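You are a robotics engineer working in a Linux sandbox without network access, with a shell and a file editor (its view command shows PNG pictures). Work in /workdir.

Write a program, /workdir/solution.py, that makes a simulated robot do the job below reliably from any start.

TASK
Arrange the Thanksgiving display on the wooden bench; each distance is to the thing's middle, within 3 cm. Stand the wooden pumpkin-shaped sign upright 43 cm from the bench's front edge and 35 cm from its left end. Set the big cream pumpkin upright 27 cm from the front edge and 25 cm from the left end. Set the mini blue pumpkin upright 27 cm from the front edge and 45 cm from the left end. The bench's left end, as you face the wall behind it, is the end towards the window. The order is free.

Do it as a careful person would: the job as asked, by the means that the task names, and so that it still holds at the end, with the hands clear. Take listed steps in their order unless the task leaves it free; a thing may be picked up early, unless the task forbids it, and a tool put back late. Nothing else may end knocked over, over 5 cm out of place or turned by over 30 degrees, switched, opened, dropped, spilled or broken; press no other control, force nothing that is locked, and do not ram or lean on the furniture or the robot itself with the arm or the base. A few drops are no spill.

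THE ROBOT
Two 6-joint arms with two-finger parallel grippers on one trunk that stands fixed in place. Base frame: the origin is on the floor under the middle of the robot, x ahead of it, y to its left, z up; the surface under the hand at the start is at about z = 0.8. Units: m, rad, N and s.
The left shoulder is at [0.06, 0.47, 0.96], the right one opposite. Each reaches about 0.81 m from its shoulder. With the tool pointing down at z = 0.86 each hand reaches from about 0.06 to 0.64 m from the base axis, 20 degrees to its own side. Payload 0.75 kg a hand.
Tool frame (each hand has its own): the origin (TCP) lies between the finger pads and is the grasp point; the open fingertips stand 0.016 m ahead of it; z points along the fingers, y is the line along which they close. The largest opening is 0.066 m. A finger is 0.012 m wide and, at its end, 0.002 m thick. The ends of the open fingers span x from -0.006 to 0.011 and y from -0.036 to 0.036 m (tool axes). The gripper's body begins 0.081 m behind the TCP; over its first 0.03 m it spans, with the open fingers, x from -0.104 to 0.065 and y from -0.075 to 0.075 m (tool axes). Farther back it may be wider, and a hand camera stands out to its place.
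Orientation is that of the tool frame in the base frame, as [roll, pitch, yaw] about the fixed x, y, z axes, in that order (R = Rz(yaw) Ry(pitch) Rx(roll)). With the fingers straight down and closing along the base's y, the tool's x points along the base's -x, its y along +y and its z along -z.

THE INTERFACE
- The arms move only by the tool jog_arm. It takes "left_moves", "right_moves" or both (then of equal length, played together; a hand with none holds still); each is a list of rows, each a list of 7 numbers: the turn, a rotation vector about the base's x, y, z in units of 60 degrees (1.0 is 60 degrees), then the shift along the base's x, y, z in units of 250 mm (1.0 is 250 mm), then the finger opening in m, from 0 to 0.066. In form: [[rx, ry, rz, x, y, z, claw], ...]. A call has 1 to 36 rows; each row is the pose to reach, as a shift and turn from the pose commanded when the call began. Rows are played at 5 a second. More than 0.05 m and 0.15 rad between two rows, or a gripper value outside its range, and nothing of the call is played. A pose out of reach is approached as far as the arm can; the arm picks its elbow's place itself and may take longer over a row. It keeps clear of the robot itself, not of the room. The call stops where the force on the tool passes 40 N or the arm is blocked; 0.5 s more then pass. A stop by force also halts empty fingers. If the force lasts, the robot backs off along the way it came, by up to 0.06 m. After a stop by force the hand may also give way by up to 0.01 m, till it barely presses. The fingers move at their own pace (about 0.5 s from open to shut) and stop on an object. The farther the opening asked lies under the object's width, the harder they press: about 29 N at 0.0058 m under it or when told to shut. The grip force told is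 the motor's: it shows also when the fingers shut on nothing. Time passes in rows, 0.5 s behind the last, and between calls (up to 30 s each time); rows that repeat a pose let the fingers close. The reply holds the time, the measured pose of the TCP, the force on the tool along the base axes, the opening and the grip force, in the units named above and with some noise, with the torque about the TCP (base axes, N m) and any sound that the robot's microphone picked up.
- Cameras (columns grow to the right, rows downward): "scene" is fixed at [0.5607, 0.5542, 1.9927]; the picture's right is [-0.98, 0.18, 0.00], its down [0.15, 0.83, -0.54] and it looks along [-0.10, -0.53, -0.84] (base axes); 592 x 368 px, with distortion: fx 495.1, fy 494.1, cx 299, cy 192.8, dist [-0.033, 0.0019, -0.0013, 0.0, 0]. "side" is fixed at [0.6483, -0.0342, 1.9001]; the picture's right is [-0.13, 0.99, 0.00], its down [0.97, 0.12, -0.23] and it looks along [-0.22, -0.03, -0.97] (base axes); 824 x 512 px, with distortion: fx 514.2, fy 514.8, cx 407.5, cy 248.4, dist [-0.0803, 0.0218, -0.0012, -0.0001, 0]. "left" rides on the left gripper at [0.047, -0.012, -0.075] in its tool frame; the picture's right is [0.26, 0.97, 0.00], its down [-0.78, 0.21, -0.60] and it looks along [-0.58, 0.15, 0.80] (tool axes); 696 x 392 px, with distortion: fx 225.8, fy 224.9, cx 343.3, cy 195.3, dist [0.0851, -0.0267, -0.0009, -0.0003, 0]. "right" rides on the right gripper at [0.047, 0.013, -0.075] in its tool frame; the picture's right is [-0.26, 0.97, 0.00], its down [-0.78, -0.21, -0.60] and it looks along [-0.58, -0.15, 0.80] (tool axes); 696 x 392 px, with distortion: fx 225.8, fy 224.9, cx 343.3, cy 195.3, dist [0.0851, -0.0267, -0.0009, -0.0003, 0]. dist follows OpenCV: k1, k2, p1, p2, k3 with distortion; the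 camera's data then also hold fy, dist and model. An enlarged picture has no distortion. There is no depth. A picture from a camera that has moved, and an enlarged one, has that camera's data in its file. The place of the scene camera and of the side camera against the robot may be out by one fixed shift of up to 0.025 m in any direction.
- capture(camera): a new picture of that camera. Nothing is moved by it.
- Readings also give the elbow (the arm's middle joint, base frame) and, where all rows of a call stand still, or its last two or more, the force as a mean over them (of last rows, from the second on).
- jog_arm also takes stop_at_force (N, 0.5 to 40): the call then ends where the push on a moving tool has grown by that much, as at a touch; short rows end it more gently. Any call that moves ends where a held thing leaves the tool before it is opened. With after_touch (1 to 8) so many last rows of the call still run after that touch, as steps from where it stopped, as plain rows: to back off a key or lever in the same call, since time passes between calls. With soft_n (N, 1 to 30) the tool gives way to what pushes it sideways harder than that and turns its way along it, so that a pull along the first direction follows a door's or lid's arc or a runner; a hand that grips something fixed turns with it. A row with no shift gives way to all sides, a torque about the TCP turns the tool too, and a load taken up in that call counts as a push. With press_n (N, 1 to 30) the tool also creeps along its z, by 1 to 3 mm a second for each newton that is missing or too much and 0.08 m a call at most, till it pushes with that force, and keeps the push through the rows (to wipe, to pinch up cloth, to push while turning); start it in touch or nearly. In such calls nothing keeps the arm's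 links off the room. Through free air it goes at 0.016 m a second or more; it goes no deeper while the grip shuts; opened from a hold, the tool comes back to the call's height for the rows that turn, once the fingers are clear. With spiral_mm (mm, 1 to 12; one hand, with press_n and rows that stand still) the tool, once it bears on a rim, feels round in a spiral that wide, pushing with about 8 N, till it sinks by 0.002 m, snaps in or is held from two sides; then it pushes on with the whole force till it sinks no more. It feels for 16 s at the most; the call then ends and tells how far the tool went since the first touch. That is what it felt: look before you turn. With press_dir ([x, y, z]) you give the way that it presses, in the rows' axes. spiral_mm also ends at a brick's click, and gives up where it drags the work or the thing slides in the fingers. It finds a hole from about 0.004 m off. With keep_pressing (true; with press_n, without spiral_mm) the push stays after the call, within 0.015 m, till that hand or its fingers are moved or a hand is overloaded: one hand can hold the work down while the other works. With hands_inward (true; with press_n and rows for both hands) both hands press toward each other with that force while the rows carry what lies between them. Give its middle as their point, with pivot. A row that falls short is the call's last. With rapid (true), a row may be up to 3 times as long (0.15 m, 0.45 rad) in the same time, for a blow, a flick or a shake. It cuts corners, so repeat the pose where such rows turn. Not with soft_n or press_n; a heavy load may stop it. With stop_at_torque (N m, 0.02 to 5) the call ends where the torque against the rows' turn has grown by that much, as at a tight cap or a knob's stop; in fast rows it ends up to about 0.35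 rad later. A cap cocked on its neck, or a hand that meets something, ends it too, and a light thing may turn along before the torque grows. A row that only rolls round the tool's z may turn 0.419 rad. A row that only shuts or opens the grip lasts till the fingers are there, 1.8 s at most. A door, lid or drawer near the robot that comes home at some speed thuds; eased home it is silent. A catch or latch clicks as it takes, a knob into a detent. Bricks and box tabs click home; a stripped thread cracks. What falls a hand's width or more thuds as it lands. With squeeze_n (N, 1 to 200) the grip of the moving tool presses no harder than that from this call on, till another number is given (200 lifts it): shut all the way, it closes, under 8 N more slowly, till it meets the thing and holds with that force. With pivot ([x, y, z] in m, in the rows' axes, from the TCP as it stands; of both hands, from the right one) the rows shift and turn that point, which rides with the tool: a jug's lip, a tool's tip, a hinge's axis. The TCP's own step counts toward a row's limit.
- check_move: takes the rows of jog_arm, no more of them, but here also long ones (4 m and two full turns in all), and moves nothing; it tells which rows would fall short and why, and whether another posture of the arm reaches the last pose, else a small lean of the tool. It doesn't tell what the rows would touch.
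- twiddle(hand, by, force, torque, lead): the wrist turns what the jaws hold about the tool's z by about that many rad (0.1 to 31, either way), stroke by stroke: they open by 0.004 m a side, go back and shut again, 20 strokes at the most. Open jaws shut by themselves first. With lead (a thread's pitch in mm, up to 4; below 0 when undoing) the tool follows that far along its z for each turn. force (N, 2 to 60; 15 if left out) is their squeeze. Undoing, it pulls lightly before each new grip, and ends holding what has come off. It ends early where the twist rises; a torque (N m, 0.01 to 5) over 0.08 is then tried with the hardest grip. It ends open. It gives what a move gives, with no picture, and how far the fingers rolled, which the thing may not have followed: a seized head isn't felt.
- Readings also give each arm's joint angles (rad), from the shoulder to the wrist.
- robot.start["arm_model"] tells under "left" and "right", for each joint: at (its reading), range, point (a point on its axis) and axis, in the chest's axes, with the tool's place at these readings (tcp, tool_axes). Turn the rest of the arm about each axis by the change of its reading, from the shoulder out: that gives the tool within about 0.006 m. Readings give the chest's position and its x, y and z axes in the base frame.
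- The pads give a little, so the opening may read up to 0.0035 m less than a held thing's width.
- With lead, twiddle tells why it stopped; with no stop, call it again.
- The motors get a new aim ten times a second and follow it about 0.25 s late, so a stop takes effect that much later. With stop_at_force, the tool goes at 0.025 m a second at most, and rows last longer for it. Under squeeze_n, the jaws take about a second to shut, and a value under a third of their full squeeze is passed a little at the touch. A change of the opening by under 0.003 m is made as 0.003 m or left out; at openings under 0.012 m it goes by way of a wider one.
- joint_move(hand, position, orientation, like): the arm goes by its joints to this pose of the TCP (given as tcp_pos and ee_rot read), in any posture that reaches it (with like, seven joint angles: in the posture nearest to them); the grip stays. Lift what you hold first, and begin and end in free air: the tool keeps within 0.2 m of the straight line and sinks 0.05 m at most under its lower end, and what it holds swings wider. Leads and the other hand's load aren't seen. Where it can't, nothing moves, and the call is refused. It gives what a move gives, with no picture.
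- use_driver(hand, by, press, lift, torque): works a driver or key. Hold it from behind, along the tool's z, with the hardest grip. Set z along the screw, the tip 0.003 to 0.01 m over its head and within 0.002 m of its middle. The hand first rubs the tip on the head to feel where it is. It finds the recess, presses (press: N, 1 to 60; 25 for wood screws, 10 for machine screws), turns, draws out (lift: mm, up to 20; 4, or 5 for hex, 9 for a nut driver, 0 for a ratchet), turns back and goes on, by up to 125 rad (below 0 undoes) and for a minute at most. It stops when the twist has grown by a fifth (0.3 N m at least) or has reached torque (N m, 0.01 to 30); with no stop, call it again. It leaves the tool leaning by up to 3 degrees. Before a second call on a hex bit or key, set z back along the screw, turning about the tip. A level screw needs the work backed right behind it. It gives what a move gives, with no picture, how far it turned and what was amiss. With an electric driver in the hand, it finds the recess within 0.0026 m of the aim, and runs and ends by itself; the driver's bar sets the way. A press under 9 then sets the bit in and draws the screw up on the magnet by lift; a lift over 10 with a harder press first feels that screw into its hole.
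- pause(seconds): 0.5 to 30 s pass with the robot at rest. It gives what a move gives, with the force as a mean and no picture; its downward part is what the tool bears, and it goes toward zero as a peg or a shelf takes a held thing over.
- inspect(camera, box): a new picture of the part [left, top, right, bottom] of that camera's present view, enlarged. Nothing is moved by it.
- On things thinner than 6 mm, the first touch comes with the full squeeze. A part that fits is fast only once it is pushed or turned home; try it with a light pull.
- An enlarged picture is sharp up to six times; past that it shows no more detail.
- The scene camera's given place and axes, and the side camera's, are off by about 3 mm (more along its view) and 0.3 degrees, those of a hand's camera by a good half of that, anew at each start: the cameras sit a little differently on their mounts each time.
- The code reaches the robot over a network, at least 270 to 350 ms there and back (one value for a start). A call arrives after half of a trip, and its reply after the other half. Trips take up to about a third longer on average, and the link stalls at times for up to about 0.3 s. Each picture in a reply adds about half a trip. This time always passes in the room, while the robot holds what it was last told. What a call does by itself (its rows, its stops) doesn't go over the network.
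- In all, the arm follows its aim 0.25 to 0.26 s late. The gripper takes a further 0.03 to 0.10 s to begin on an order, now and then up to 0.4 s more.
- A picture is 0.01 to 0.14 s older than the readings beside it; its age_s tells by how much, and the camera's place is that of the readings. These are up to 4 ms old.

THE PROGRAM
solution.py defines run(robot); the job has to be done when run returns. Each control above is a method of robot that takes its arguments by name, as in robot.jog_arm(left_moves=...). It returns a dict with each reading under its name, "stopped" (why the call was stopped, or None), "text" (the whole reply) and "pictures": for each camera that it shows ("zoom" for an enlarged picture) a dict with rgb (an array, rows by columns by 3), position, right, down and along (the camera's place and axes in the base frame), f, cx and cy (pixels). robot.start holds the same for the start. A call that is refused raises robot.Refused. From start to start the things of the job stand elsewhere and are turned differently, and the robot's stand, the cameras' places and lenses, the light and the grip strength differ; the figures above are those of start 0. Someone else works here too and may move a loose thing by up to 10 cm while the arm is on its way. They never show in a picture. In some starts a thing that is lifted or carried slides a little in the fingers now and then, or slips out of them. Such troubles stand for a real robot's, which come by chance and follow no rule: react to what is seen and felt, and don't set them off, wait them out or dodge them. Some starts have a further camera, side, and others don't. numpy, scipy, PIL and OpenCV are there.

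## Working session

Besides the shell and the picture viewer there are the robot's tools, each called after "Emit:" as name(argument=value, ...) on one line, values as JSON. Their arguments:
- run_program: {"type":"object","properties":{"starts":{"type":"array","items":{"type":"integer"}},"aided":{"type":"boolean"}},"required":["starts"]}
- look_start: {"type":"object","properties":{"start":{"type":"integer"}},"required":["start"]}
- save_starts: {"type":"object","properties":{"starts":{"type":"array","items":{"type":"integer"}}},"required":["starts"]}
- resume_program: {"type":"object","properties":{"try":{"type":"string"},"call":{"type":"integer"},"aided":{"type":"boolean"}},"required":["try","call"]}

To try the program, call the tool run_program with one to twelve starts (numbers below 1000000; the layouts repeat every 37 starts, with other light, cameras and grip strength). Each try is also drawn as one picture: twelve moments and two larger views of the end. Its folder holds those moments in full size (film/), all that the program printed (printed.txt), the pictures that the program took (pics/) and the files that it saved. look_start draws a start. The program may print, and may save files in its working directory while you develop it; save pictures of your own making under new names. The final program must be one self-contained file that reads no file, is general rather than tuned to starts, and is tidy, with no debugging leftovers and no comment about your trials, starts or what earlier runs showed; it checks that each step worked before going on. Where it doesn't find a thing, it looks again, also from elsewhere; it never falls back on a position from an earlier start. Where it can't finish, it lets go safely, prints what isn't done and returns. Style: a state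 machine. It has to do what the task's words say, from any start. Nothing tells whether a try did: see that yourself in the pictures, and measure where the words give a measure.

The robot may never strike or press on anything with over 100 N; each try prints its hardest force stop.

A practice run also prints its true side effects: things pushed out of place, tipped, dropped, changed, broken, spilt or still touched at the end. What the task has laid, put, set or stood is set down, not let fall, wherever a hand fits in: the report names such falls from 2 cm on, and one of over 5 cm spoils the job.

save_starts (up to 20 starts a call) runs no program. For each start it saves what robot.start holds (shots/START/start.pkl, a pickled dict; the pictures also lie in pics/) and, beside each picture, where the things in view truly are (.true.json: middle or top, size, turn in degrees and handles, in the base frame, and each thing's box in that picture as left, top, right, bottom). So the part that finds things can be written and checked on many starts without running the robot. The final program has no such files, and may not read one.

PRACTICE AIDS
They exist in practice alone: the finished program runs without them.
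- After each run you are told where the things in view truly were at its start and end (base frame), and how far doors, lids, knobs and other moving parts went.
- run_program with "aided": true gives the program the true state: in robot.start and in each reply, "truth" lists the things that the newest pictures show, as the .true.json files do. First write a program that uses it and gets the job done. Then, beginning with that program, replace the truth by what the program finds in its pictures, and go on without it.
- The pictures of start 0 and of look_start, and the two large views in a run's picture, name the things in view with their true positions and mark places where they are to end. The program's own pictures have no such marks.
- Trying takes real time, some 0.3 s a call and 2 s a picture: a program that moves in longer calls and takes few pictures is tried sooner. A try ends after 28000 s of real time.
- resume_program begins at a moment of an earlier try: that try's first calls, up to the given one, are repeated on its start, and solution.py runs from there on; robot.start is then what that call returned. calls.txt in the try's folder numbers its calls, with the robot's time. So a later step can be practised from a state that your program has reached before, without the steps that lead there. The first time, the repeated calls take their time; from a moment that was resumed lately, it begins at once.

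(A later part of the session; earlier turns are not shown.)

```bash
cd /workdir && cat src/a_head.py src/b_shapes.py src/c_arm.py
```

```text
"""Arranges the Thanksgiving display: a wooden sign and two pumpkins on the bench.

The bench's edges and the three things are found by fitting their outlines in the
pictures. Each thing is then picked up under the hand camera's guidance, carried low
over the bench, set down by feel and measured again. A thing that one arm cannot bring
all the way is set down in between for the other arm. `Job` is the state machine.
"""
from dataclasses import dataclass, field, replace
from operator import itemgetter

import cv2
import numpy as np
from scipy.spatial.transform import Rotation, Slerp

# Where each thing's middle belongs: metres from the bench's front edge and its left end.
PLACES = {
    "cream pumpkin": (0.27, 0.25),
    "wooden sign": (0.43, 0.35),
    "mini pumpkin": (0.27, 0.45),
}
TOLERANCE = 0.03
TOP = 0.8  # height of the bench top
CLEAR_HEIGHT = 1.1  # a hand this high passes over everything in the working area
OPEN = 0.066  # largest opening of the fingers
UP = np.array([0.0, 0.0, 1.0])


# ---------------------------------------------------------------------------- geometry

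def unit(v):
    return v / np.maximum(np.linalg.norm(v, axis=-1, keepdims=True), 1e-12)


def wrap(angle):
    return (angle + np.pi) % (2 * np.pi) - np.pi


def ramp(value, low, high):
    return np.clip((value - low) / (high - low), 0, 1)


def turned(vector):
    return Rotation.from_rotvec(vector).as_matrix()


def aimed(azimuth, dip):
    """Axes whose x points to the azimuth and dips below level, and whose y stays level."""
    a, d = np.broadcast_arrays(azimuth, dip)
    x = np.stack([np.cos(a) * np.cos(d), np.sin(a) * np.cos(d), -np.sin(d)], -1)
    y = np.stack([-np.sin(a), np.cos(a), 0 * a], -1)
    return np.stack([x, y, np.cross(x, y)], -1)


def grid(*axes):
    return np.stack(np.meshgrid(*axes, indexing="ij"), -1).reshape(-1, len(axes))


@dataclass
class Pose:
    """A place and its axes (as columns); both may carry leading batch dimensions."""
    place: np.ndarray
    axes: np.ndarray

    @staticmethod
    def standing(x, y, yaw):
        x, y, yaw = np.broadcast_arrays(x, y, yaw)
        return Pose(np.stack([x, y, np.full(x.shape, TOP)], -1), aimed(yaw, 0.0))

    @staticmethod
    def pointing(place, azimuth, pitch):
        """A tool pose with the fingers pitched down from level and closing level."""
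        axes = aimed(np.radians(azimuth), np.radians(pitch + 90))
        return Pose(place + 0 * axes[..., 0], axes)

    def __getitem__(self, index):
        return Pose(self.place[index], self.axes[index])

    def __matmul__(self, other):
        return Pose(self.place + (self.axes @ other.place[..., None])[..., 0], self.axes @ other.axes)

    def inverse(self):
        axes = np.swapaxes(self.axes, -1, -2)
        return Pose(-(axes @ self.place[..., None])[..., 0], axes)

    def outer(self, points):
        return self.place[..., None, :] + points @ np.swapaxes(self.axes, -1, -2)

    def inner(self, points):
        return (points - self.place) @ self.axes

    def shifted(self, shift):
        return Pose(self.place + shift, self.axes)

    def backed(self, distance):
        return self.shifted(-distance * self.axes[..., 2])

    def upright(self):
        """Standing on the bench, at the same spot and with the same heading."""
        return Pose.standing(self.place[0], self.place[1], self.yaw)

    def towards(self, other, count):
        """Evenly spaced poses from this one to the other."""
        t = np.linspace(0, 1, count)
        ends = Rotation.from_matrix(np.array([self.axes, other.axes]))
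        return Pose(self.place + t[:, None] * (other.place - self.place), Slerp([0, 1], ends)(t).as_matrix())

    @property
    def yaw(self):
        return np.arctan2(self.axes[..., 1, 0], self.axes[..., 0, 0])

    @property
    def tilt(self):
        return np.arccos(np.clip(self.axes[..., 2, 2], -1, 1))


def tube(nodes):
    """Points on circles around a chain of (x, y, z, radius) nodes."""
    nodes = np.array(nodes)
    along = unit(np.gradient(nodes[:, :3], axis=0))
    first = unit(np.cross(along, [0.1, 1.0, 0.0]))
    second = np.cross(along, first)
    angle = np.linspace(0, 2 * np.pi, 24, endpoint=False)[:, None, None]
    return (nodes[:, :3] + nodes[:, 3:] * (np.cos(angle) * first + np.sin(angle) * second)).reshape(-1, 3)


def distance_to_balls(points, balls):
    return (np.linalg.norm(points[..., None, :] - balls[:, :3], axis=-1) - balls[:, 3]).min(-1)


def rounded_box(a, b, radius):
    """Signed distance to a rounded rectangle, given the excess over its core on both axes."""
    return np.hypot(np.maximum(a, 0), np.maximum(b, 0)) + np.minimum(np.maximum(a, b), 0) - radius


# ------------------------------------------------------------------------------ shapes
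# Each shape has its origin under its middle. Its contours name the picture channel that
# is higher inside of them than outside.

@dataclass
class Grips:
    """The ways to take a thing, in its own axes, and how the fingers work on it."""
    tools: Pose
    costs: np.ndarray
    wide: float  # opening on the way in
    tight: float  # opening asked for when holding
    held: tuple  # range of openings that show it is between the fingers


class Pumpkin:
    """A ring of lobes with a stem that leans or curls towards x."""
    shows_heading = False
    least_colouring = 0.0
    leg = 0.06  # it is measured again each time that it has been carried this far

    def __init__(self, ring, lobe, half, stem, colour, mass):
        self.ring, self.lobe, self.half, self.colour, self.mass = ring, lobe, half, colour, mass
        self.stem = np.array(stem)
        self.middle = np.array([0.0, 0.0, half])
        self.mark, self.mark_radius = self.middle, (ring + lobe + half) / 2
        up, around = grid(np.radians(np.arange(-90, 91, 10)), np.radians(np.arange(0, 360, 8))).T
        radius = ring + lobe * np.cos(up)
        body = np.c_[radius * np.cos(around), radius * np.sin(around), half * (1 + np.sin(up))]
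        self.skin = body[::11]
        self.body, self.extent = body, 1.5 * (ring + lobe)
        self.by_stem = 2 * (ring + lobe) > OPEN
        self.heading_doubt = 2 * self.by_stem
        self.grips = self.stem_grips() if self.by_stem else self.body_grips()

    def body_grips(self):
        azimuth, pitch = grid(np.arange(0, 360, 10), np.arange(45, 91, 9)).T
        tools = Pose.pointing(self.middle + 0.004 * UP, azimuth, pitch)
        return Grips(tools, ((pitch - 72) / 25) ** 2, OPEN, 0.04, (0.046, 0.063))

    def stem_grips(self):
        """The fingers close across the stem's curl, above its tapered foot."""
        side, skew, pitch = grid([0, 180], np.arange(-30, 31, 10), np.arange(45, 91, 9)).T
        tools = Pose.pointing(np.array([0.0075, 0.0, 0.099]), side + skew, pitch).backed(0.006)
        costs = ((pitch - 66) / 25) ** 2 + (skew / 22) ** 2 + 0.4 * (side == 0)
        return Grips(tools, costs, 0.044, 0.0, (0.004, 0.024))

    def body_distance(self, points):
        core = self.ring + self.lobe - self.half
        return rounded_box(np.hypot(points[..., 0], points[..., 1]) - core,
                           np.abs(points[..., 2] - self.half), self.half)

    def distance(self, points):
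        return np.minimum(self.body_distance(points), distance_to_balls(points, self.stem))

    def headings(self, last):
        """Headings worth trying, given the last known pose, if any."""
        return [last.yaw if last else 0.0]

    def ornament(self, view, pose):
        return 0.0

    def contours(self, view, pose, reach):
        """The outlines to look for, as (points, outward picture directions, channel)."""
        found = [(*contour(view, pose, self.body, 60), self.colour + " edge")]
        if self.by_stem and view.scale(pose.place) > 1000 and reach < 0.005:
            points, outward = flanks(view, pose, self.stem, 16)
            front = unhidden(view, pose.outer(points), [(self.body_distance, pose)], 0)
            found.append((points[front], outward[front], "dark edge"))
        return found


class Sign:
    """A pumpkin-shaped slab along x, with a twine stem and a spray of leaves on its -y face."""
    colour, by_stem, shows_heading = "twine", True, True
    extent, heading_doubt, mass = 0.17, 1, 0.55
    least_colouring = 0.25  # only its stem in the air shows that it is standing
    leg = 0.022  # if it slides onto the bench, it is not dragged far enough to topple
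    half_thickness = 0.019
    rim = np.array([(0.05, 0.2), (0.07, 0.198), (0.09, 0.192), (0.11, 0.18), (0.127, 0.16), (0.137, 0.135),
                    (0.14, 0.1), (0.139, 0.07), (0.134, 0.045), (0.123, 0.025), (0.11, 0.012), (0.095, 0.003),
                    (0.08, 0.0)])
    stem = np.array([(0.0, 0.0, 0.198, 0.0122), (-0.016, 0.0, 0.239, 0.0122)])
    spray = np.array([(0.03, -0.033, 0.185, 0.018), (0.06, -0.022, 0.2, 0.014), (0.085, -0.022, 0.2, 0.014)])
    middle = np.array([0.0, -0.012, 0.12])
    mark, mark_radius = stem[:, :3].mean(0), 0.016

    def __init__(self):
        rim = np.vstack([self.rim, self.rim * [-1, 1]])
        faces = [np.insert(rim, 1, side * self.half_thickness, axis=1) for side in (-1, 1)]
        self.skin = np.vstack(faces + [face * [0.5, 1, 1] for face in faces] + [self.spray[:, :3] - [0, 0.012, 0]])
        self.faces, self.twine = faces, tube(self.stem)
        self.grips = self.stem_grips()

    def stem_grips(self):
        """The fingers close square to the leaning stem, so that they do not tip the sign."""
        side, skew, pitch = grid([0, 180], np.arange(-65, 66, 10), np.arange(20, 81, 6)).T
        foot, tip = self.stem[:, :3]
        level = Pose.pointing(foot + 0.6 * (tip - foot), side + skew, pitch)
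        z = level.axes[..., 2]
        y = unit(np.cross(tip - foot, z))
        roll = np.arccos(np.clip((y * level.axes[..., 1]).sum(-1), -1, 1))
        tools = Pose(level.place, np.stack([np.cross(y, z), y, z], -1))
        costs = ((pitch - 40) / 25) ** 2 + (roll / 0.4) ** 4
        return Grips(tools[roll < 0.5], costs[roll < 0.5], 0.056, 0.0155, (0.0165, 0.032))

    def body_distance(self, points):
        profile = rounded_box(np.abs(points[..., 0]) - 0.075, np.abs(points[..., 2] - 0.1) - 0.035, 0.065)
        return rounded_box(profile, np.abs(points[..., 1]) - self.half_thickness, 0)

    def distance(self, points):
        return np.minimum(self.body_distance(points), distance_to_balls(points, np.vstack([self.stem, self.spray])))

    def headings(self, last):
        """Front and back look alike, so a known sign is not taken to be reversed."""
        return last.yaw + np.radians(np.arange(-80, 81, 20)) if last else np.radians(np.arange(0, 360, 20))

    def ornament(self, view, pose):
        """How well the blue leaf shows where it belongs, which tells front from back."""
        return view.blob_scores("blue", pose.outer(self.spray[1:, :3]), 0.012).max()

    def contours(self, view, pose, reach):
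        """The outlines to look for, as (points, outward picture directions, channel)."""
        facing = unit(pose.inner(view.camera.place - 0.1 * UP))[1]
        found = [(*contour(view, pose, self.twine, 40), "twine edge")]
        slab = [(*contour(view, pose, np.vstack(self.faces), 90), "any edge")]
        if abs(facing) > 0.4:
            slab.append((*contour(view, pose, self.faces[int(facing > 0)], 70), "dark edge"))
        for points, outward, channel in slab:
            bare = distance_to_balls(points, np.vstack([self.stem, self.spray])) > 0.012
            if abs(facing) < min(0.4, 0.08 + 15 * reach):  # seen this flat, the near face's edges are unclear
                bare &= np.sign(facing) * points[:, 1] < 0.9 * self.half_thickness
            found.append((points[bare], outward[bare], channel))
        return found


SHAPES = {
    "cream pumpkin": Pumpkin(0.025, 0.0365, 0.043, colour="cream", mass=0.28, stem=[
        (0.0, 0.0, 0.079, 0.0095), (0.005, 0.0, 0.096, 0.006), (0.014, -0.001, 0.104, 0.0043),
        (0.025, -0.001, 0.107, 0.0035), (0.033, 0.001, 0.102, 0.0027)]),
    "wooden sign": Sign(),
    "mini pumpkin": Pumpkin(0.011, 0.0175, 0.0235, colour="blue", mass=0.05, stem=[
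        (0.0, 0.0, 0.043, 0.005), (0.004, 0.0, 0.057, 0.0035)]),
}


@dataclass
class Thing:
    name: str
    shape: object
    pose: Pose = None  # where it was last seen standing
    seen: bool = False
    goal: np.ndarray = None
    plans: list = field(default_factory=list)  # all that were begun for it

    @property
    def miss(self):
        """How far its middle is from where it belongs."""
        return np.linalg.norm(self.pose.outer(self.shape.middle[None])[0, :2] - self.goal[:2])

    def at_goal(self, yaw):
        centred = Pose.standing(self.goal[0], self.goal[1], yaw)
        return centred.shifted(-centred.axes @ (self.shape.middle * [1, 1, 0]))


# -------------------------------------------------------------------------------- arms

class Link:
    """The robot together with its latest readings."""

    def __init__(self, robot):
        self.robot = robot
        self.reading = robot.start

    def jog(self, side, rows):
        """Plays the rows; false if they were refused."""
        try:
            self.reading = self.robot.jog_arm(**{side + "_moves": rows.tolist()})
        except self.robot.Refused:
            return False
        return True

    def picture(self, camera):
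        return self.robot.capture(camera=camera)["pictures"][camera]

    def enlargement(self, camera, box):
        """The enlarged picture, or None if it was refused."""
        try:
            return self.robot.inspect(camera=camera, box=[int(value) for value in box])["pictures"]["zoom"]
        except self.robot.Refused:
            return None


# Balls (x, y, z, radius) that fill the gripper's body and its camera, in the tool's axes.
GRIPPER = np.array([(0.0, -0.05, -0.105, 0.03), (0.0, 0.0, -0.105, 0.03), (0.0, 0.05, -0.105, 0.03),
                    (-0.04, 0.0, -0.11, 0.03), (-0.078, 0.0, -0.108, 0.036), (0.05, 0.0, -0.085, 0.02),
                    (0.0, 0.0, -0.15, 0.045), (0.0, 0.0, -0.2, 0.045)])


def hand_balls(opening):
    """Balls that fill the fingers and the gripper."""
    finger = [(0.002, 0.002, 0.011, 0.006), (0.002, 0.005, -0.002, 0.009), (0.001, 0.01, -0.02, 0.014),
              (0.002, 0.017, -0.045, 0.021), (0.002, 0.02, -0.07, 0.024)]
    return np.vstack([[(x, side * (opening / 2 + y), z, r) for x, y, z, r in finger for side in (-1, 1)], GRIPPER])


class Arm:
    """One arm. Its joints sag and stick, so every aim leads the wanted joint angles.

    Angles here are geometric: azimuth, upper arm dip, elbow bend, then roll, pitch, roll.
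    """
    UPPER, FORE, HAND = 0.306, 0.3, 0.2
    FRICTION = np.array([0.003, 0.0185, 0.007, 0.0033, 0.0037, 0.0035])  # lag of each joint, rad
    SAG = 0.04  # rad at the shoulder for each metre of reach
    LOAD_SAG, LOAD_FRICTION = 0.055, 0.7  # sag, and share of friction, that each kilogram adds
    TO_WRIST = np.array([[0.0, 0.0, -1.0], [0.0, 1.0, 0.0], [1.0, 0.0, 0.0]])

    def __init__(self, link, side):
        self.link, self.side = link, side
        self.outward = 1 if side == "left" else -1
        self.shoulder = np.array(link.reading["chest position"]) + [0.06, 0.47 * self.outward, 0.0]
        self.rest = Pose.pointing(np.array([0.3, 0.56 * self.outward, CLEAR_HEIGHT]), 0, 90)
        self.claw = OPEN
        self.load = 0.0  # kg in the hand
        self.sag = self.SAG  # the sag that the present aim allows for

    @property
    def tool(self):
        reading = self.link.reading
        return Pose(np.array(reading[self.side + "_tcp_pos"]),
                    Rotation.from_euler("xyz", reading[self.side + "_ee_rot"]).as_matrix())

    @property
    def opening(self):
        return self.link.reading[self.side + "_grip_width"]

    def wrist(self, tool):
        return tool.backed(self.HAND).place - self.shoulder

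    def span(self, tool):
        return np.linalg.norm(self.wrist(tool), axis=-1)

    def joints(self, tool):
        wrist, span = self.wrist(tool), self.span(tool)
        upper, fore = self.UPPER, self.FORE
        azimuth = np.arctan2(wrist[..., 1], wrist[..., 0])
        dip = -np.arcsin(wrist[..., 2] / span)
        dip -= np.arccos(np.clip((upper ** 2 + span ** 2 - fore ** 2) / (2 * upper * span), -1, 1))
        bend = np.arccos(np.clip((span ** 2 - upper ** 2 - fore ** 2) / (2 * upper * fore), -1, 1))
        m = np.swapaxes(aimed(azimuth, dip + bend), -1, -2) @ tool.axes @ self.TO_WRIST
        return np.stack([azimuth, dip, bend, np.arctan2(m[..., 1, 0], -m[..., 2, 0]),
                         np.arccos(np.clip(m[..., 0, 0], -1, 1)), np.arctan2(m[..., 0, 1], m[..., 0, 2])], -1)

    def elbow(self, joints):
        return self.shoulder + self.UPPER * aimed(joints[..., 0], joints[..., 1])[..., 0]

    def tool_at(self, joints):
        fore = aimed(joints[..., 0], joints[..., 1] + joints[..., 2])
        hand = fore @ Rotation.from_euler("XYX", joints[..., 3:]).as_matrix()
        return Pose(self.elbow(joints) + self.FORE * fore[..., 0] + self.HAND * hand[..., 0], hand @ self.TO_WRIST.T)

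    def strain(self, tool):
        """How awkward the poses are; infinite if out of reach or near a joint's limit."""
        q, span = self.joints(tool), self.span(tool)
        roll = np.maximum(np.abs(q[..., 3]) + 1.0, np.abs(q[..., 5]))
        fine = (span > 0.22) & (span < 0.585) & (q[..., 1] < -0.18) & (roll < 2.9)
        fine &= (q[..., 4] > 0.2) & (q[..., 4] < 2.12)
        cost = 6 * ramp(span, 0.47, 0.585) ** 4 + 8 * ramp(span, 0.565, 0.585) ** 2 + 0.1 * q[..., 3] ** 2
        cost += 2 * ramp(-q[..., 4], -0.5, -0.2) ** 2 + ramp(q[..., 4], 1.9, 2.12) + ramp(roll, 2.2, 2.9)
        return np.where(fine, cost, np.inf)

    def balls(self, tool, opening=OPEN):
        """Centres and radii of balls that fill the hand and the forearm."""
        hand = hand_balls(opening)
        elbow = self.elbow(self.joints(tool))[..., None, :]
        wrist = tool.backed(self.HAND).place[..., None, :]
        forearm = wrist + np.linspace(0.2, 1, 5)[:, None] * (elbow - wrist)
        return np.concatenate([tool.outer(hand[:, :3]), forearm], -2), np.r_[hand[:, 3], [0.04] * 5]

    def jog(self, rows):
        """True if the rows were played to their end. A stop resets the aim to where the hand is."""
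        taken = self.link.jog(self.side, rows)
        if taken and self.link.reading["stopped"]:
            self.sag = 0.0
            return False
        return taken

    def reach(self, tool):
        return np.linalg.norm((tool.place - self.shoulder)[..., :2], axis=-1)

    def follow(self, path, speed):
        """Moves smoothly along dense poses that begin at the present one; true if it got through."""
        q = np.unwrap(self.joints(path), axis=0)
        turns = Rotation.from_matrix(path.axes[1:] @ np.swapaxes(path.axes[:-1], 1, 2)).magnitude()
        length = max(np.linalg.norm(np.diff(path.place, axis=0), axis=1).sum(), 0.3 * turns.sum())
        t = np.r_[0, np.linspace(0, 1, max(3, int(1.5 * length / (0.2 * speed)) + 2)), 1, 1, 1]
        index = np.round((3 * t ** 2 - 2 * t ** 3) * (len(q) - 1)).astype(int)

        # The first aim is the present one. The last one gives up the lead, so that the joints rest unstrained.
        lead = np.clip(np.gradient(q, axis=0)[index] * len(q) / 0.003, -1, 1)
        lead[[0, -1]] = 0
        sag = np.interp(np.arange(len(t)), [0, 4], [self.sag, self.SAG + self.LOAD_SAG * self.load])
        q = q[index] + self.FRICTION * (1 + self.LOAD_FRICTION * self.load) * lead
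        q[:, 1] -= sag * self.reach(path)[index]
        aims = self.tool_at(q)
        for part in np.array_split(np.arange(1, len(t)), len(t) // 36 + 1):
            origin = aims[part[0] - 1]
            turn = Rotation.from_matrix(aims.axes[part] @ origin.axes.T).as_rotvec() / np.radians(60)
            if not self.jog(np.c_[turn, (aims.place[part] - origin.place) / 0.25, np.full(len(part), self.claw)]):
                return False
            self.sag = sag[-1]
        return True

    def line(self, goal, speed):
        return self.follow(self.tool.towards(goal, 200), speed)

    def join(self, path, speed):
        """Follows a path that begins near the present pose, easing onto it on the way."""
        tool, start = self.tool, path[0]
        fade = np.linspace(1, 0, len(path.place))[:, None] ** 2
        shift, twist = tool.place - start.place, Rotation.from_matrix(tool.axes @ start.axes.T).as_rotvec()
        return self.follow(Pose(path.place + fade * shift, turned(fade * twist) @ path.axes), speed)

    def retreat(self, goal, speed):
        """Goes straight to a goal in the clear, and on again if friction was taken for a collision."""
        return any(self.line(goal, speed) for _ in range(3))

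    def settle(self, goal, speed):
        """Goes straight to the goal and takes out what the joints fall short."""
        for _ in range(3):
            if not self.line(goal, speed):
                return False
            if np.linalg.norm(self.tool.place - goal.place) < 0.0025:
                break
        return True

    def swing(self, goal):
        """Goes to the goal with all joints turning evenly, without dipping on the way."""
        path = self.tool_at(np.linspace(self.joints(self.tool), self.joints(goal), 200))
        height = path.place[:, 2]
        path.place[:, 2] = np.maximum(height, np.linspace(height[0], height[-1], len(height)))
        return self.follow(path, 0.16)

    def above(self, tool):
        """The tool raised clear of everything on the bench, and drawn in to stay within easy reach."""
        tool = tool.shifted(np.maximum(CLEAR_HEIGHT - tool.place[..., 2:], 0) * UP)
        wrist = self.wrist(tool)
        level = wrist * [1, 1, 0]
        excess = np.linalg.norm(level, axis=-1) - np.sqrt(np.maximum(0.53 ** 2 - wrist[..., 2] ** 2, 0))
        return tool.shifted(-np.maximum(excess, 0)[..., None] * unit(level))

    def unload(self, short):
        """Hands the load over to the bench, which has kept the hand this far above its aim."""
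        rise = short - (self.sag - self.SAG) * self.reach(self.tool) ** 2
        self.load, self.sag = 0.0, self.SAG
        return self.jog(np.array([[0, 0, 0, 0, 0, share * rise / 0.25, self.claw] for share in (0.3, 0.7, 1)]))

    def grip(self, claw, seconds=0.8):
        rows = np.zeros((round(5 * seconds) + 3, 7))
        rows[:, 6] = np.r_[np.linspace(self.opening, claw, len(rows) - 2)[1:], claw, claw, claw].clip(0, OPEN)
        self.claw = claw
        return self.jog(rows)
```

```bash
cd /workdir && cat src/d1_view.py src/d2_sight.py
```

```text
# ---------------------------------------------------------------------------- pictures

TRUST = 0.1  # neighbouring outline points err alike, so each counts for only this much


class Unknown:
    """A pose that may be off by a shift (m) and by a turn (degrees) about a pivot."""

    def __init__(self, pose, shift, turn, pivot=None):
        self.prior = Pose(pose.place, Rotation.from_matrix(pose.axes).as_matrix())  # without rounding errors
        self.pivot = pose.place if pivot is None else pivot
        self.sigma = np.r_[np.ones(3) * shift, np.ones(3) * np.radians(turn)] + 1e-7
        self.error = np.zeros(6)

    @staticmethod
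    def standing(pose, shift=0.1, turn=30):
        return Unknown(pose, [shift, shift, 0], [0, 0, turn])

    def shared_with(self, pose, pivot):
        """Another pose that is off by the very same error."""
        twin = Unknown(pose, 0, 0, pivot)
        twin.sigma, twin.error = self.sigma, self.error
        return twin

    @property
    def surprise(self):
        return ((self.error / self.sigma) ** 2).sum()

    @property
    def pose(self):
        turn = turned(self.error[3:])
        return Pose(self.pivot + self.error[:3] + turn @ (self.prior.place - self.pivot), turn @ self.prior.axes)


def camera_pose(picture):
    axes = np.array([picture["right"], picture["down"], picture["along"]]).T
    return Pose(np.array(picture["position"]), axes)


class View:
    """A picture, the uncertain pose of its camera, and what hides parts of it."""

    def __init__(self, picture, mount):
        self.mount = mount
        self.focal = np.array([picture["f"], picture.get("fy", picture["f"])])
        self.centre = np.array([picture["cx"], picture["cy"]])
        self.distortion = np.array(picture.get("dist", np.zeros(5)))
        red, green, blue = cv2.split(np.log(cv2.GaussianBlur(picture["rgb"].astype(np.float32), (0, 0), 0.8) + 4))
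        self.colour = np.dstack([red - green, green - blue, (red + green + blue) / 3])
        self.size = np.array(red.shape[::-1])
        self.free = np.ones(red.shape, np.uint8)
        self.channels = {}

    @property
    def camera(self):
        return self.mount.pose

    def pixels(self, local):
        """Projects points that are given in the camera's axes."""
        flat = local[..., :2] / np.maximum(local[..., 2:], 1e-3)
        k1, k2, p1, p2, _ = self.distortion
        square = np.minimum((flat ** 2).sum(-1, keepdims=True), 3.2)
        bent = flat * (1 + k1 * square + k2 * square ** 2 + 2 * flat.clip(-2, 2) @ [[p2], [p1]]) + square * [p2, p1]
        return (self.centre + self.focal * bent).clip(-9000, 9000)

    def project(self, points):
        return self.pixels(self.camera.inner(points))

    def scale(self, points):
        """Pixels for each metre at these points."""
        return self.focal[0] / np.maximum(self.camera.inner(points)[..., 2], 0.02)

    def sample(self, image, pixels):
        flat = pixels.reshape(-1, pixels.shape[-2], 2).astype(np.float32)
        return cv2.remap(image, flat, None, cv2.INTER_LINEAR).reshape(pixels.shape[:-1] + image.shape[2:])

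    def shows(self, pixels):
        return (self.sample(self.free, pixels) > 0) & ((pixels > 1) & (pixels < self.size - 2)).all(-1)

    def hide_arm(self, arm):
        centres, radii = arm.balls(arm.tool, arm.opening)
        upper = np.linspace(centres[-1], arm.shoulder, 8)
        centres, radii = np.vstack([centres, upper]), np.r_[radii, [0.04] * 8]
        for pixel, radius in zip(self.project(centres), (radii + 0.015) * self.scale(centres)):
            cv2.circle(self.free, tuple(int(p) for p in pixel), int(radius), 0, -1)

    def hide_fingers(self, camera, opening):
        """Hides the fingers from the camera that has this pose in the tool's axes."""
        sections = [(0.016, -0.006, 0.009, 0.004), (-0.02, -0.012, 0.014, 0.02), (-0.045, -0.018, 0.024, 0.035),
                    (-0.064, -0.02, 0.026, 0.04)]
        for side in (-1, 1):
            corners = np.array([(x, side * (opening / 2 + y), z) for z, low, high, thick in sections
                                for x in (low, high) for y in (-0.0005, thick)])
            edges = np.linspace(corners[:, None], corners[None], 8).reshape(-1, 3)
            cv2.fillConvexPoly(self.free, cv2.convexHull(self.pixels(camera.inner(edges)).astype(np.int32)), 0)
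        self.free = cv2.erode(self.free, np.ones((5, 5), np.uint8))

    def wood_colour(self):
        """The bench's colour in this camera, which all other colours are judged against."""
        pixels = self.project(grid(np.arange(0.24, 0.8, 0.01), np.arange(-1.0, 0.3, 0.01), [TOP]))
        return np.median(self.sample(self.colour, pixels)[self.shows(pixels)], axis=0)

    def develop(self, wood):
        red, green, light = cv2.split((self.colour - wood).astype(np.float32))
        yellow = green - red
        pale = ramp(-red, 0.05, 0.12) * ramp(red, -0.42, -0.34)
        stroke = cv2.getStructuringElement(cv2.MORPH_ELLIPSE, (int(self.focal[0] / 80) | 1,) * 2)
        plain = cv2.morphologyEx(light, cv2.MORPH_OPEN, stroke)  # without the sign's white lettering
        self.channels = {
            "blue": ramp(-red, 0.33, 0.45) * ramp(yellow, 0.02, 0.1),
            "cream": ramp(yellow, 0.04, 0.1) * pale * ramp(light, -0.7, -0.3),
            "twine": ramp(yellow, 0.08, 0.18) * ramp(red, -0.22, -0.12) * ramp(light, -1.6, -1.1),
            "wood": ramp(red, -0.26, -0.08) * ramp(light, -1.1, -0.45),
            "blue edge": -2 * red,
            "cream edge": 2 * (yellow - red) + 0.7 * light,
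            "twine edge": 4 * yellow,
            "dark edge": -1.5 * plain,
            "any edge": 2 * plain,
        }

    def blob_scores(self, channel, centres, radius):
        """How well a ball of that colour and size fits at each of the centres."""
        pixels, size = self.project(centres), radius * self.scale(centres)
        sums = cv2.integral(np.dstack([self.channels[channel] * self.free, self.free]).astype(np.float64))

        def boxed(half):
            x0, y0 = np.round(pixels - half[:, None]).clip(0, self.size).astype(int).T
            x1, y1 = np.round(pixels + half[:, None] + 1).clip(0, self.size).astype(int).T
            return (sums[y1, x1] - sums[y0, x1] - sums[y1, x0] + sums[y0, x0]).T

        core, middle, wide = boxed(0.75 * size), boxed(1.15 * size), boxed(1.7 * size)
        ring = wide - middle
        return core[0] / np.maximum(core[1], 0.4 * (1.5 * size) ** 2) - ring[0] / np.maximum(ring[1], size ** 2)


@dataclass
class Outline:
    """Points of a body's outline, each with the plane through the camera in which it was seen."""
    view: View
    body: Unknown
    points: np.ndarray  # in the body's axes
    planes: np.ndarray  # normals, in the camera's axes
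    weights: np.ndarray  # 1 for a clear edge, 0 for none

    def errors(self):
        """Each point's distance from its plane, and the noise to be expected in it."""
        local = self.view.camera.inner(self.body.pose.outer(self.points))
        return (local * self.planes).sum(-1), np.hypot(0.0008, 0.5 * local[:, 2] / self.view.focal[0])

    def support(self):
        errors, noise = self.errors()
        return self.weights / (1 + (errors / (2.5 * noise)) ** 2)


def contour(view, pose, cloud, count):
    """Points spread along the outline of a convex point set, with outward picture directions."""
    local = view.camera.inner(pose.outer(cloud))
    cloud, local = cloud[local[:, 2] > 0.02], local[local[:, 2] > 0.02]
    if len(cloud) < 8:
        return np.zeros((0, 3)), np.zeros((0, 2))
    flat = local[:, :2] / local[:, 2:]
    order = cv2.convexHull((1000 * flat).astype(np.float32), returnPoints=False)[:, 0]
    order = np.r_[order, order[0]]
    steps = np.diff(flat[order], axis=0)
    run = np.r_[0, np.cumsum(np.linalg.norm(steps, axis=1) * local[order[1:], 2])]
    where = np.interp((np.arange(count) + 0.5) / count * run[-1], run, np.arange(len(run)))
    edge, share = where.astype(int), (where % 1)[:, None]
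    return (1 - share) * cloud[order[edge]] + share * cloud[order[edge + 1]], unit(steps[edge, ::-1] * [1, -1])


def flanks(view, pose, nodes, count):
    """Points on both flanks of a bent tube, with outward picture directions."""
    where = np.linspace(0.3, len(nodes) - 1, count)
    chain = np.stack([np.interp(where, np.arange(len(nodes)), column) for column in nodes.T], -1)
    sight = unit(chain[:, :3] - pose.inner(view.camera.place))
    across = unit(np.cross(np.gradient(chain[:, :3], axis=0), sight))
    points = np.vstack([chain[:, :3] + side * chain[:, 3:] * across for side in (-1, 1)])
    centres = view.project(pose.outer(np.tile(chain[:, :3], (2, 1))))
    return points, unit(view.project(pose.outer(points)) - centres)


def unhidden(view, points, blockers, margin):
    """Which points have a free line of sight past the blockers, given as (distance function, pose)."""
    rays = unit(view.camera.place - points)
    along = np.minimum(np.arange(0.012, 0.34, 0.016), np.linalg.norm(view.camera.place - points, axis=1)[:, None])
    samples = points[:, None] + along[..., None] * rays[:, None]
    free = np.ones(len(points), bool)
    for distance, pose in blockers:
        free &= distance(pose.inner(samples)).min(-1) > margin
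    return free


def find_edges(view, body, points, outward, channel, reach):
    """Searches across the outline, up to `reach` metres, for the step in the channel."""
    local = view.camera.inner(body.pose.outer(points))
    pixels, scale = view.pixels(local), view.focal[0] / np.maximum(local[:, 2], 0.02)
    pace = np.maximum(0.75, reach * scale / 8)[:, None]
    along = np.linspace(-12, 12, 25) * pace
    spots = pixels[:, None] + along[..., None] * outward[:, None]
    values, shown = view.sample(view.channels[channel], spots), view.shows(spots)
    steps = (values[:, :-4] + values[:, 1:-3] - values[:, 3:-1] - values[:, 4:]) / 2
    steps = (np.abs(steps) if channel == "any edge" else steps) * (shown[:, :-4] & shown[:, 4:])
    nearness = np.exp(-0.5 * (along[:, 2:-2] / np.maximum(1.5, reach * scale)[:, None]) ** 2)
    best = np.argmax((np.minimum(steps, 1) + 0.1 * steps)[:, 1:-1] * nearness[:, 1:-1], axis=1) + 1
    before, peak, after = (steps[np.arange(len(best)), best + k] for k in (-1, 0, 1))
    offset = best - 10 + np.clip((after - before) / np.maximum(2 * (2 * peak - before - after), 1e-6), -1, 1)
    flat = local[:, :2] / local[:, 2:] + offset[:, None] * pace * outward / view.focal
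    planes = unit(np.c_[outward, -(flat * outward).sum(-1)])
    seen = shown[:, 9:16].all(1) & (local[:, 2] > 0.02)
    return Outline(view, body, points[seen], planes[seen], ramp(peak, 0.12, 0.5)[seen])


def adjust(outlines, unknowns):
    """Moves the unknown poses until the outlines fit their pictures, discounting stray points."""
    slots = {id(unknown.error): slice(6 * i, 6 * i + 6) for i, unknown in enumerate(unknowns)}
    sigma = np.concatenate([unknown.sigma for unknown in unknowns])
    for slack in (30, 8, 4, 2.5, 2.5):
        matrix = np.diag(sigma ** -2.0)
        pull = -matrix @ np.concatenate([unknown.error for unknown in unknowns])
        for outline in outlines:
            errors, noise = outline.errors()
            points = outline.body.pose.outer(outline.points)
            normals = outline.planes @ outline.view.camera.axes.T
            slopes = np.zeros((len(points), len(sigma)))
            for unknown, sign in ((outline.body, 1), (outline.view.mount, -1)):
                if id(unknown.error) in slots:
                    levers = points - unknown.pivot - unknown.error[:3]
                    slopes[:, slots[id(unknown.error)]] = sign * np.c_[normals, np.cross(levers, normals)]
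            weights = TRUST * outline.weights / (noise ** 2 + (errors / slack) ** 2)
            matrix += slopes.T @ (weights[:, None] * slopes)
            pull -= slopes.T @ (weights * errors)
        step = sigma * np.linalg.solve(sigma[:, None] * matrix * sigma, sigma * pull)
        for unknown in unknowns:
            unknown.error += step[slots[id(unknown.error)]]


# --------------------------------------------------------------------- fitting outlines

WORK_AREA = grid(np.arange(0.16, 0.8, 0.004), np.arange(-0.72, 0.5, 0.004), [TOP])
CONVINCING = 0.38  # the least score of a fit that is believed
merit = itemgetter(0)


def trace(views, shape, body, reach, blockers=()):
    """The shape's outlines near where the body's pose puts them."""
    outlines = []
    for view in views:
        for points, outward, channel in shape.contours(view, body.pose, reach):
            free = unhidden(view, body.pose.outer(points), blockers, 0.003)
            if free.any():
                outlines.append(find_edges(view, body, points[free], outward[free], channel, reach))
    return outlines


def support(outlines):
    """The share of the visible outline that lies on edges, lowered if little of it is visible."""
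    shares = np.concatenate([outline.support() for outline in outlines] + [[]])
    return shares.sum() / (len(shares) + 12)


def fit(views, shape, body, blockers=(), mounts=(), reaches=(0.012, 0.006, 0.003)):
    """Draws the body, and the mounts if any, onto the edges in the views; returns the outlines."""
    for reach in reaches:
        outlines = trace(views, shape, body, reach, blockers)
        adjust(outlines, [body, *mounts])
    return outlines


def marked_at(shape, mark, yaw):
    pose = Pose.standing(mark[0], mark[1], yaw)
    return pose.shifted(-pose.axes @ (shape.mark * [1, 1, 0]))


def agree(first, second, distance):
    return np.linalg.norm(first.place - second.place) < distance and abs(wrap(first.yaw - second.yaw)) < 0.5


def best_heading(views, shape, mark, headings, blockers=()):
    poses = [marked_at(shape, mark, yaw) for yaw in headings]
    return max(poses, key=lambda p: support(trace(views, shape, Unknown.standing(p), 0.003, blockers)))


def blobs(view, shape, centres, count):
    """The likeliest of these places for the shape's mark, going by colour and size."""
    scores = view.blob_scores(shape.colour, centres, shape.mark_radius)
    found = []
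    while len(found) < count and scores.max() > 0.2:
        found.append(centres[np.argmax(scores)])
        scores[np.linalg.norm(centres - found[-1], axis=1) < 2 * shape.mark_radius] = 0
    return found


def colouring(views, shape, pose):
    """How well the shape's mark shows its colour in the view that shows it best."""
    mark = pose.outer(shape.mark[None])
    return max(0, *(view.blob_scores(shape.colour, mark, shape.mark_radius)[0] for view in views))


def sight(views, thing, blockers=()):
    """The standing pose that the views bear out best, with its outlines; None if none convinces."""
    shape = thing.shape

    def tried(guess, leeway=0.1, reaches=(0.012, 0.006, 0.003), bonus=0.0):
        body = Unknown.standing(guess, leeway, shape.shows_heading * 500 * leeway)
        outlines = fit(views, shape, body, blockers, reaches=reaches)
        return support(outlines) + 0.2 * colouring(views, shape, body.pose) + bonus, body.pose, outlines

    fits = [] if thing.pose is None else [tried(thing.pose, leeway=0.005, bonus=0.06)]
    if not fits or merit(fits[0]) < 0.6:
        marks = [mark for view in views for mark in blobs(view, shape, WORK_AREA + shape.mark * UP, 4)]
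        marks = [a for i, a in enumerate(marks) if all(np.linalg.norm(a - b) > 0.012 for b in marks[:i])]
        rough = [tried(marked_at(shape, mark, yaw), reaches=(0.02, 0.01))
                 for mark in marks for yaw in shape.headings(thing.pose)]
        fits += [tried(pose) for _, pose, _ in sorted(rough, key=merit)[-4:]]
    score, pose, outlines = max(fits, key=merit, default=(0, None, None))
    return outlines if score > CONVINCING and colouring(views, shape, pose) >= shape.least_colouring else None


class Edge:
    """One edge of the bench top, which runs from the front left corner."""

    def __init__(self, along, inward, length, lowest, highest):
        self.inward = np.array(inward)
        self.points = np.linspace(0.02, length, 80)[:, None] * along
        self.offsets = np.arange(lowest, highest, 0.004)

    def contours(self, view, pose, reach):
        """Nothing where the camera is outside the edge, as it then also sees the bench's side."""
        if pose.inner(view.camera.place) @ (self.inward + 0.05 * UP) < 0:
            return []
        outside, inside = (view.project(pose.outer(self.points + k * self.inward)) for k in (-0.002, 0.002))
        run = unit(np.gradient(inside, axis=0))[:, ::-1] * [1, -1]
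        return [(self.points, run * np.sign(((outside - inside) * run).sum(-1, keepdims=True)), "wood")]

    def sight(self, view):
        """Sweeps the edge across the picture for the step from wood to grey; returns its outlines."""
        offset, yaw = grid(self.offsets, np.radians(np.arange(-8, 9))).T
        across = np.abs(self.inward)
        places = np.array([0.2, 0.3, TOP]) * (1 - across) + offset[:, None] * across
        poses = Pose.standing(places[:, 0], places[:, 1], yaw)
        inside, outside = (view.project(poses.outer(self.points + k * self.inward)) for k in (0.008, -0.008))
        steps = view.sample(view.channels["wood"], inside) - view.sample(view.channels["wood"], outside)
        scores = (steps * view.shows(inside) * view.shows(outside)).sum(1)
        if scores.max() < 8:
            return []
        outlines = fit([view], self, Unknown.standing(poses[np.argmax(scores)]))
        return outlines if support(outlines) > 0.3 else []


FRONT_EDGE = Edge((0, -1, 0), (1.0, 0, 0), 1.0, 0.05, 0.35)
LEFT_EDGE = Edge((1, 0, 0), (0, -1.0, 0), 0.8, 0.15, 0.7)
```

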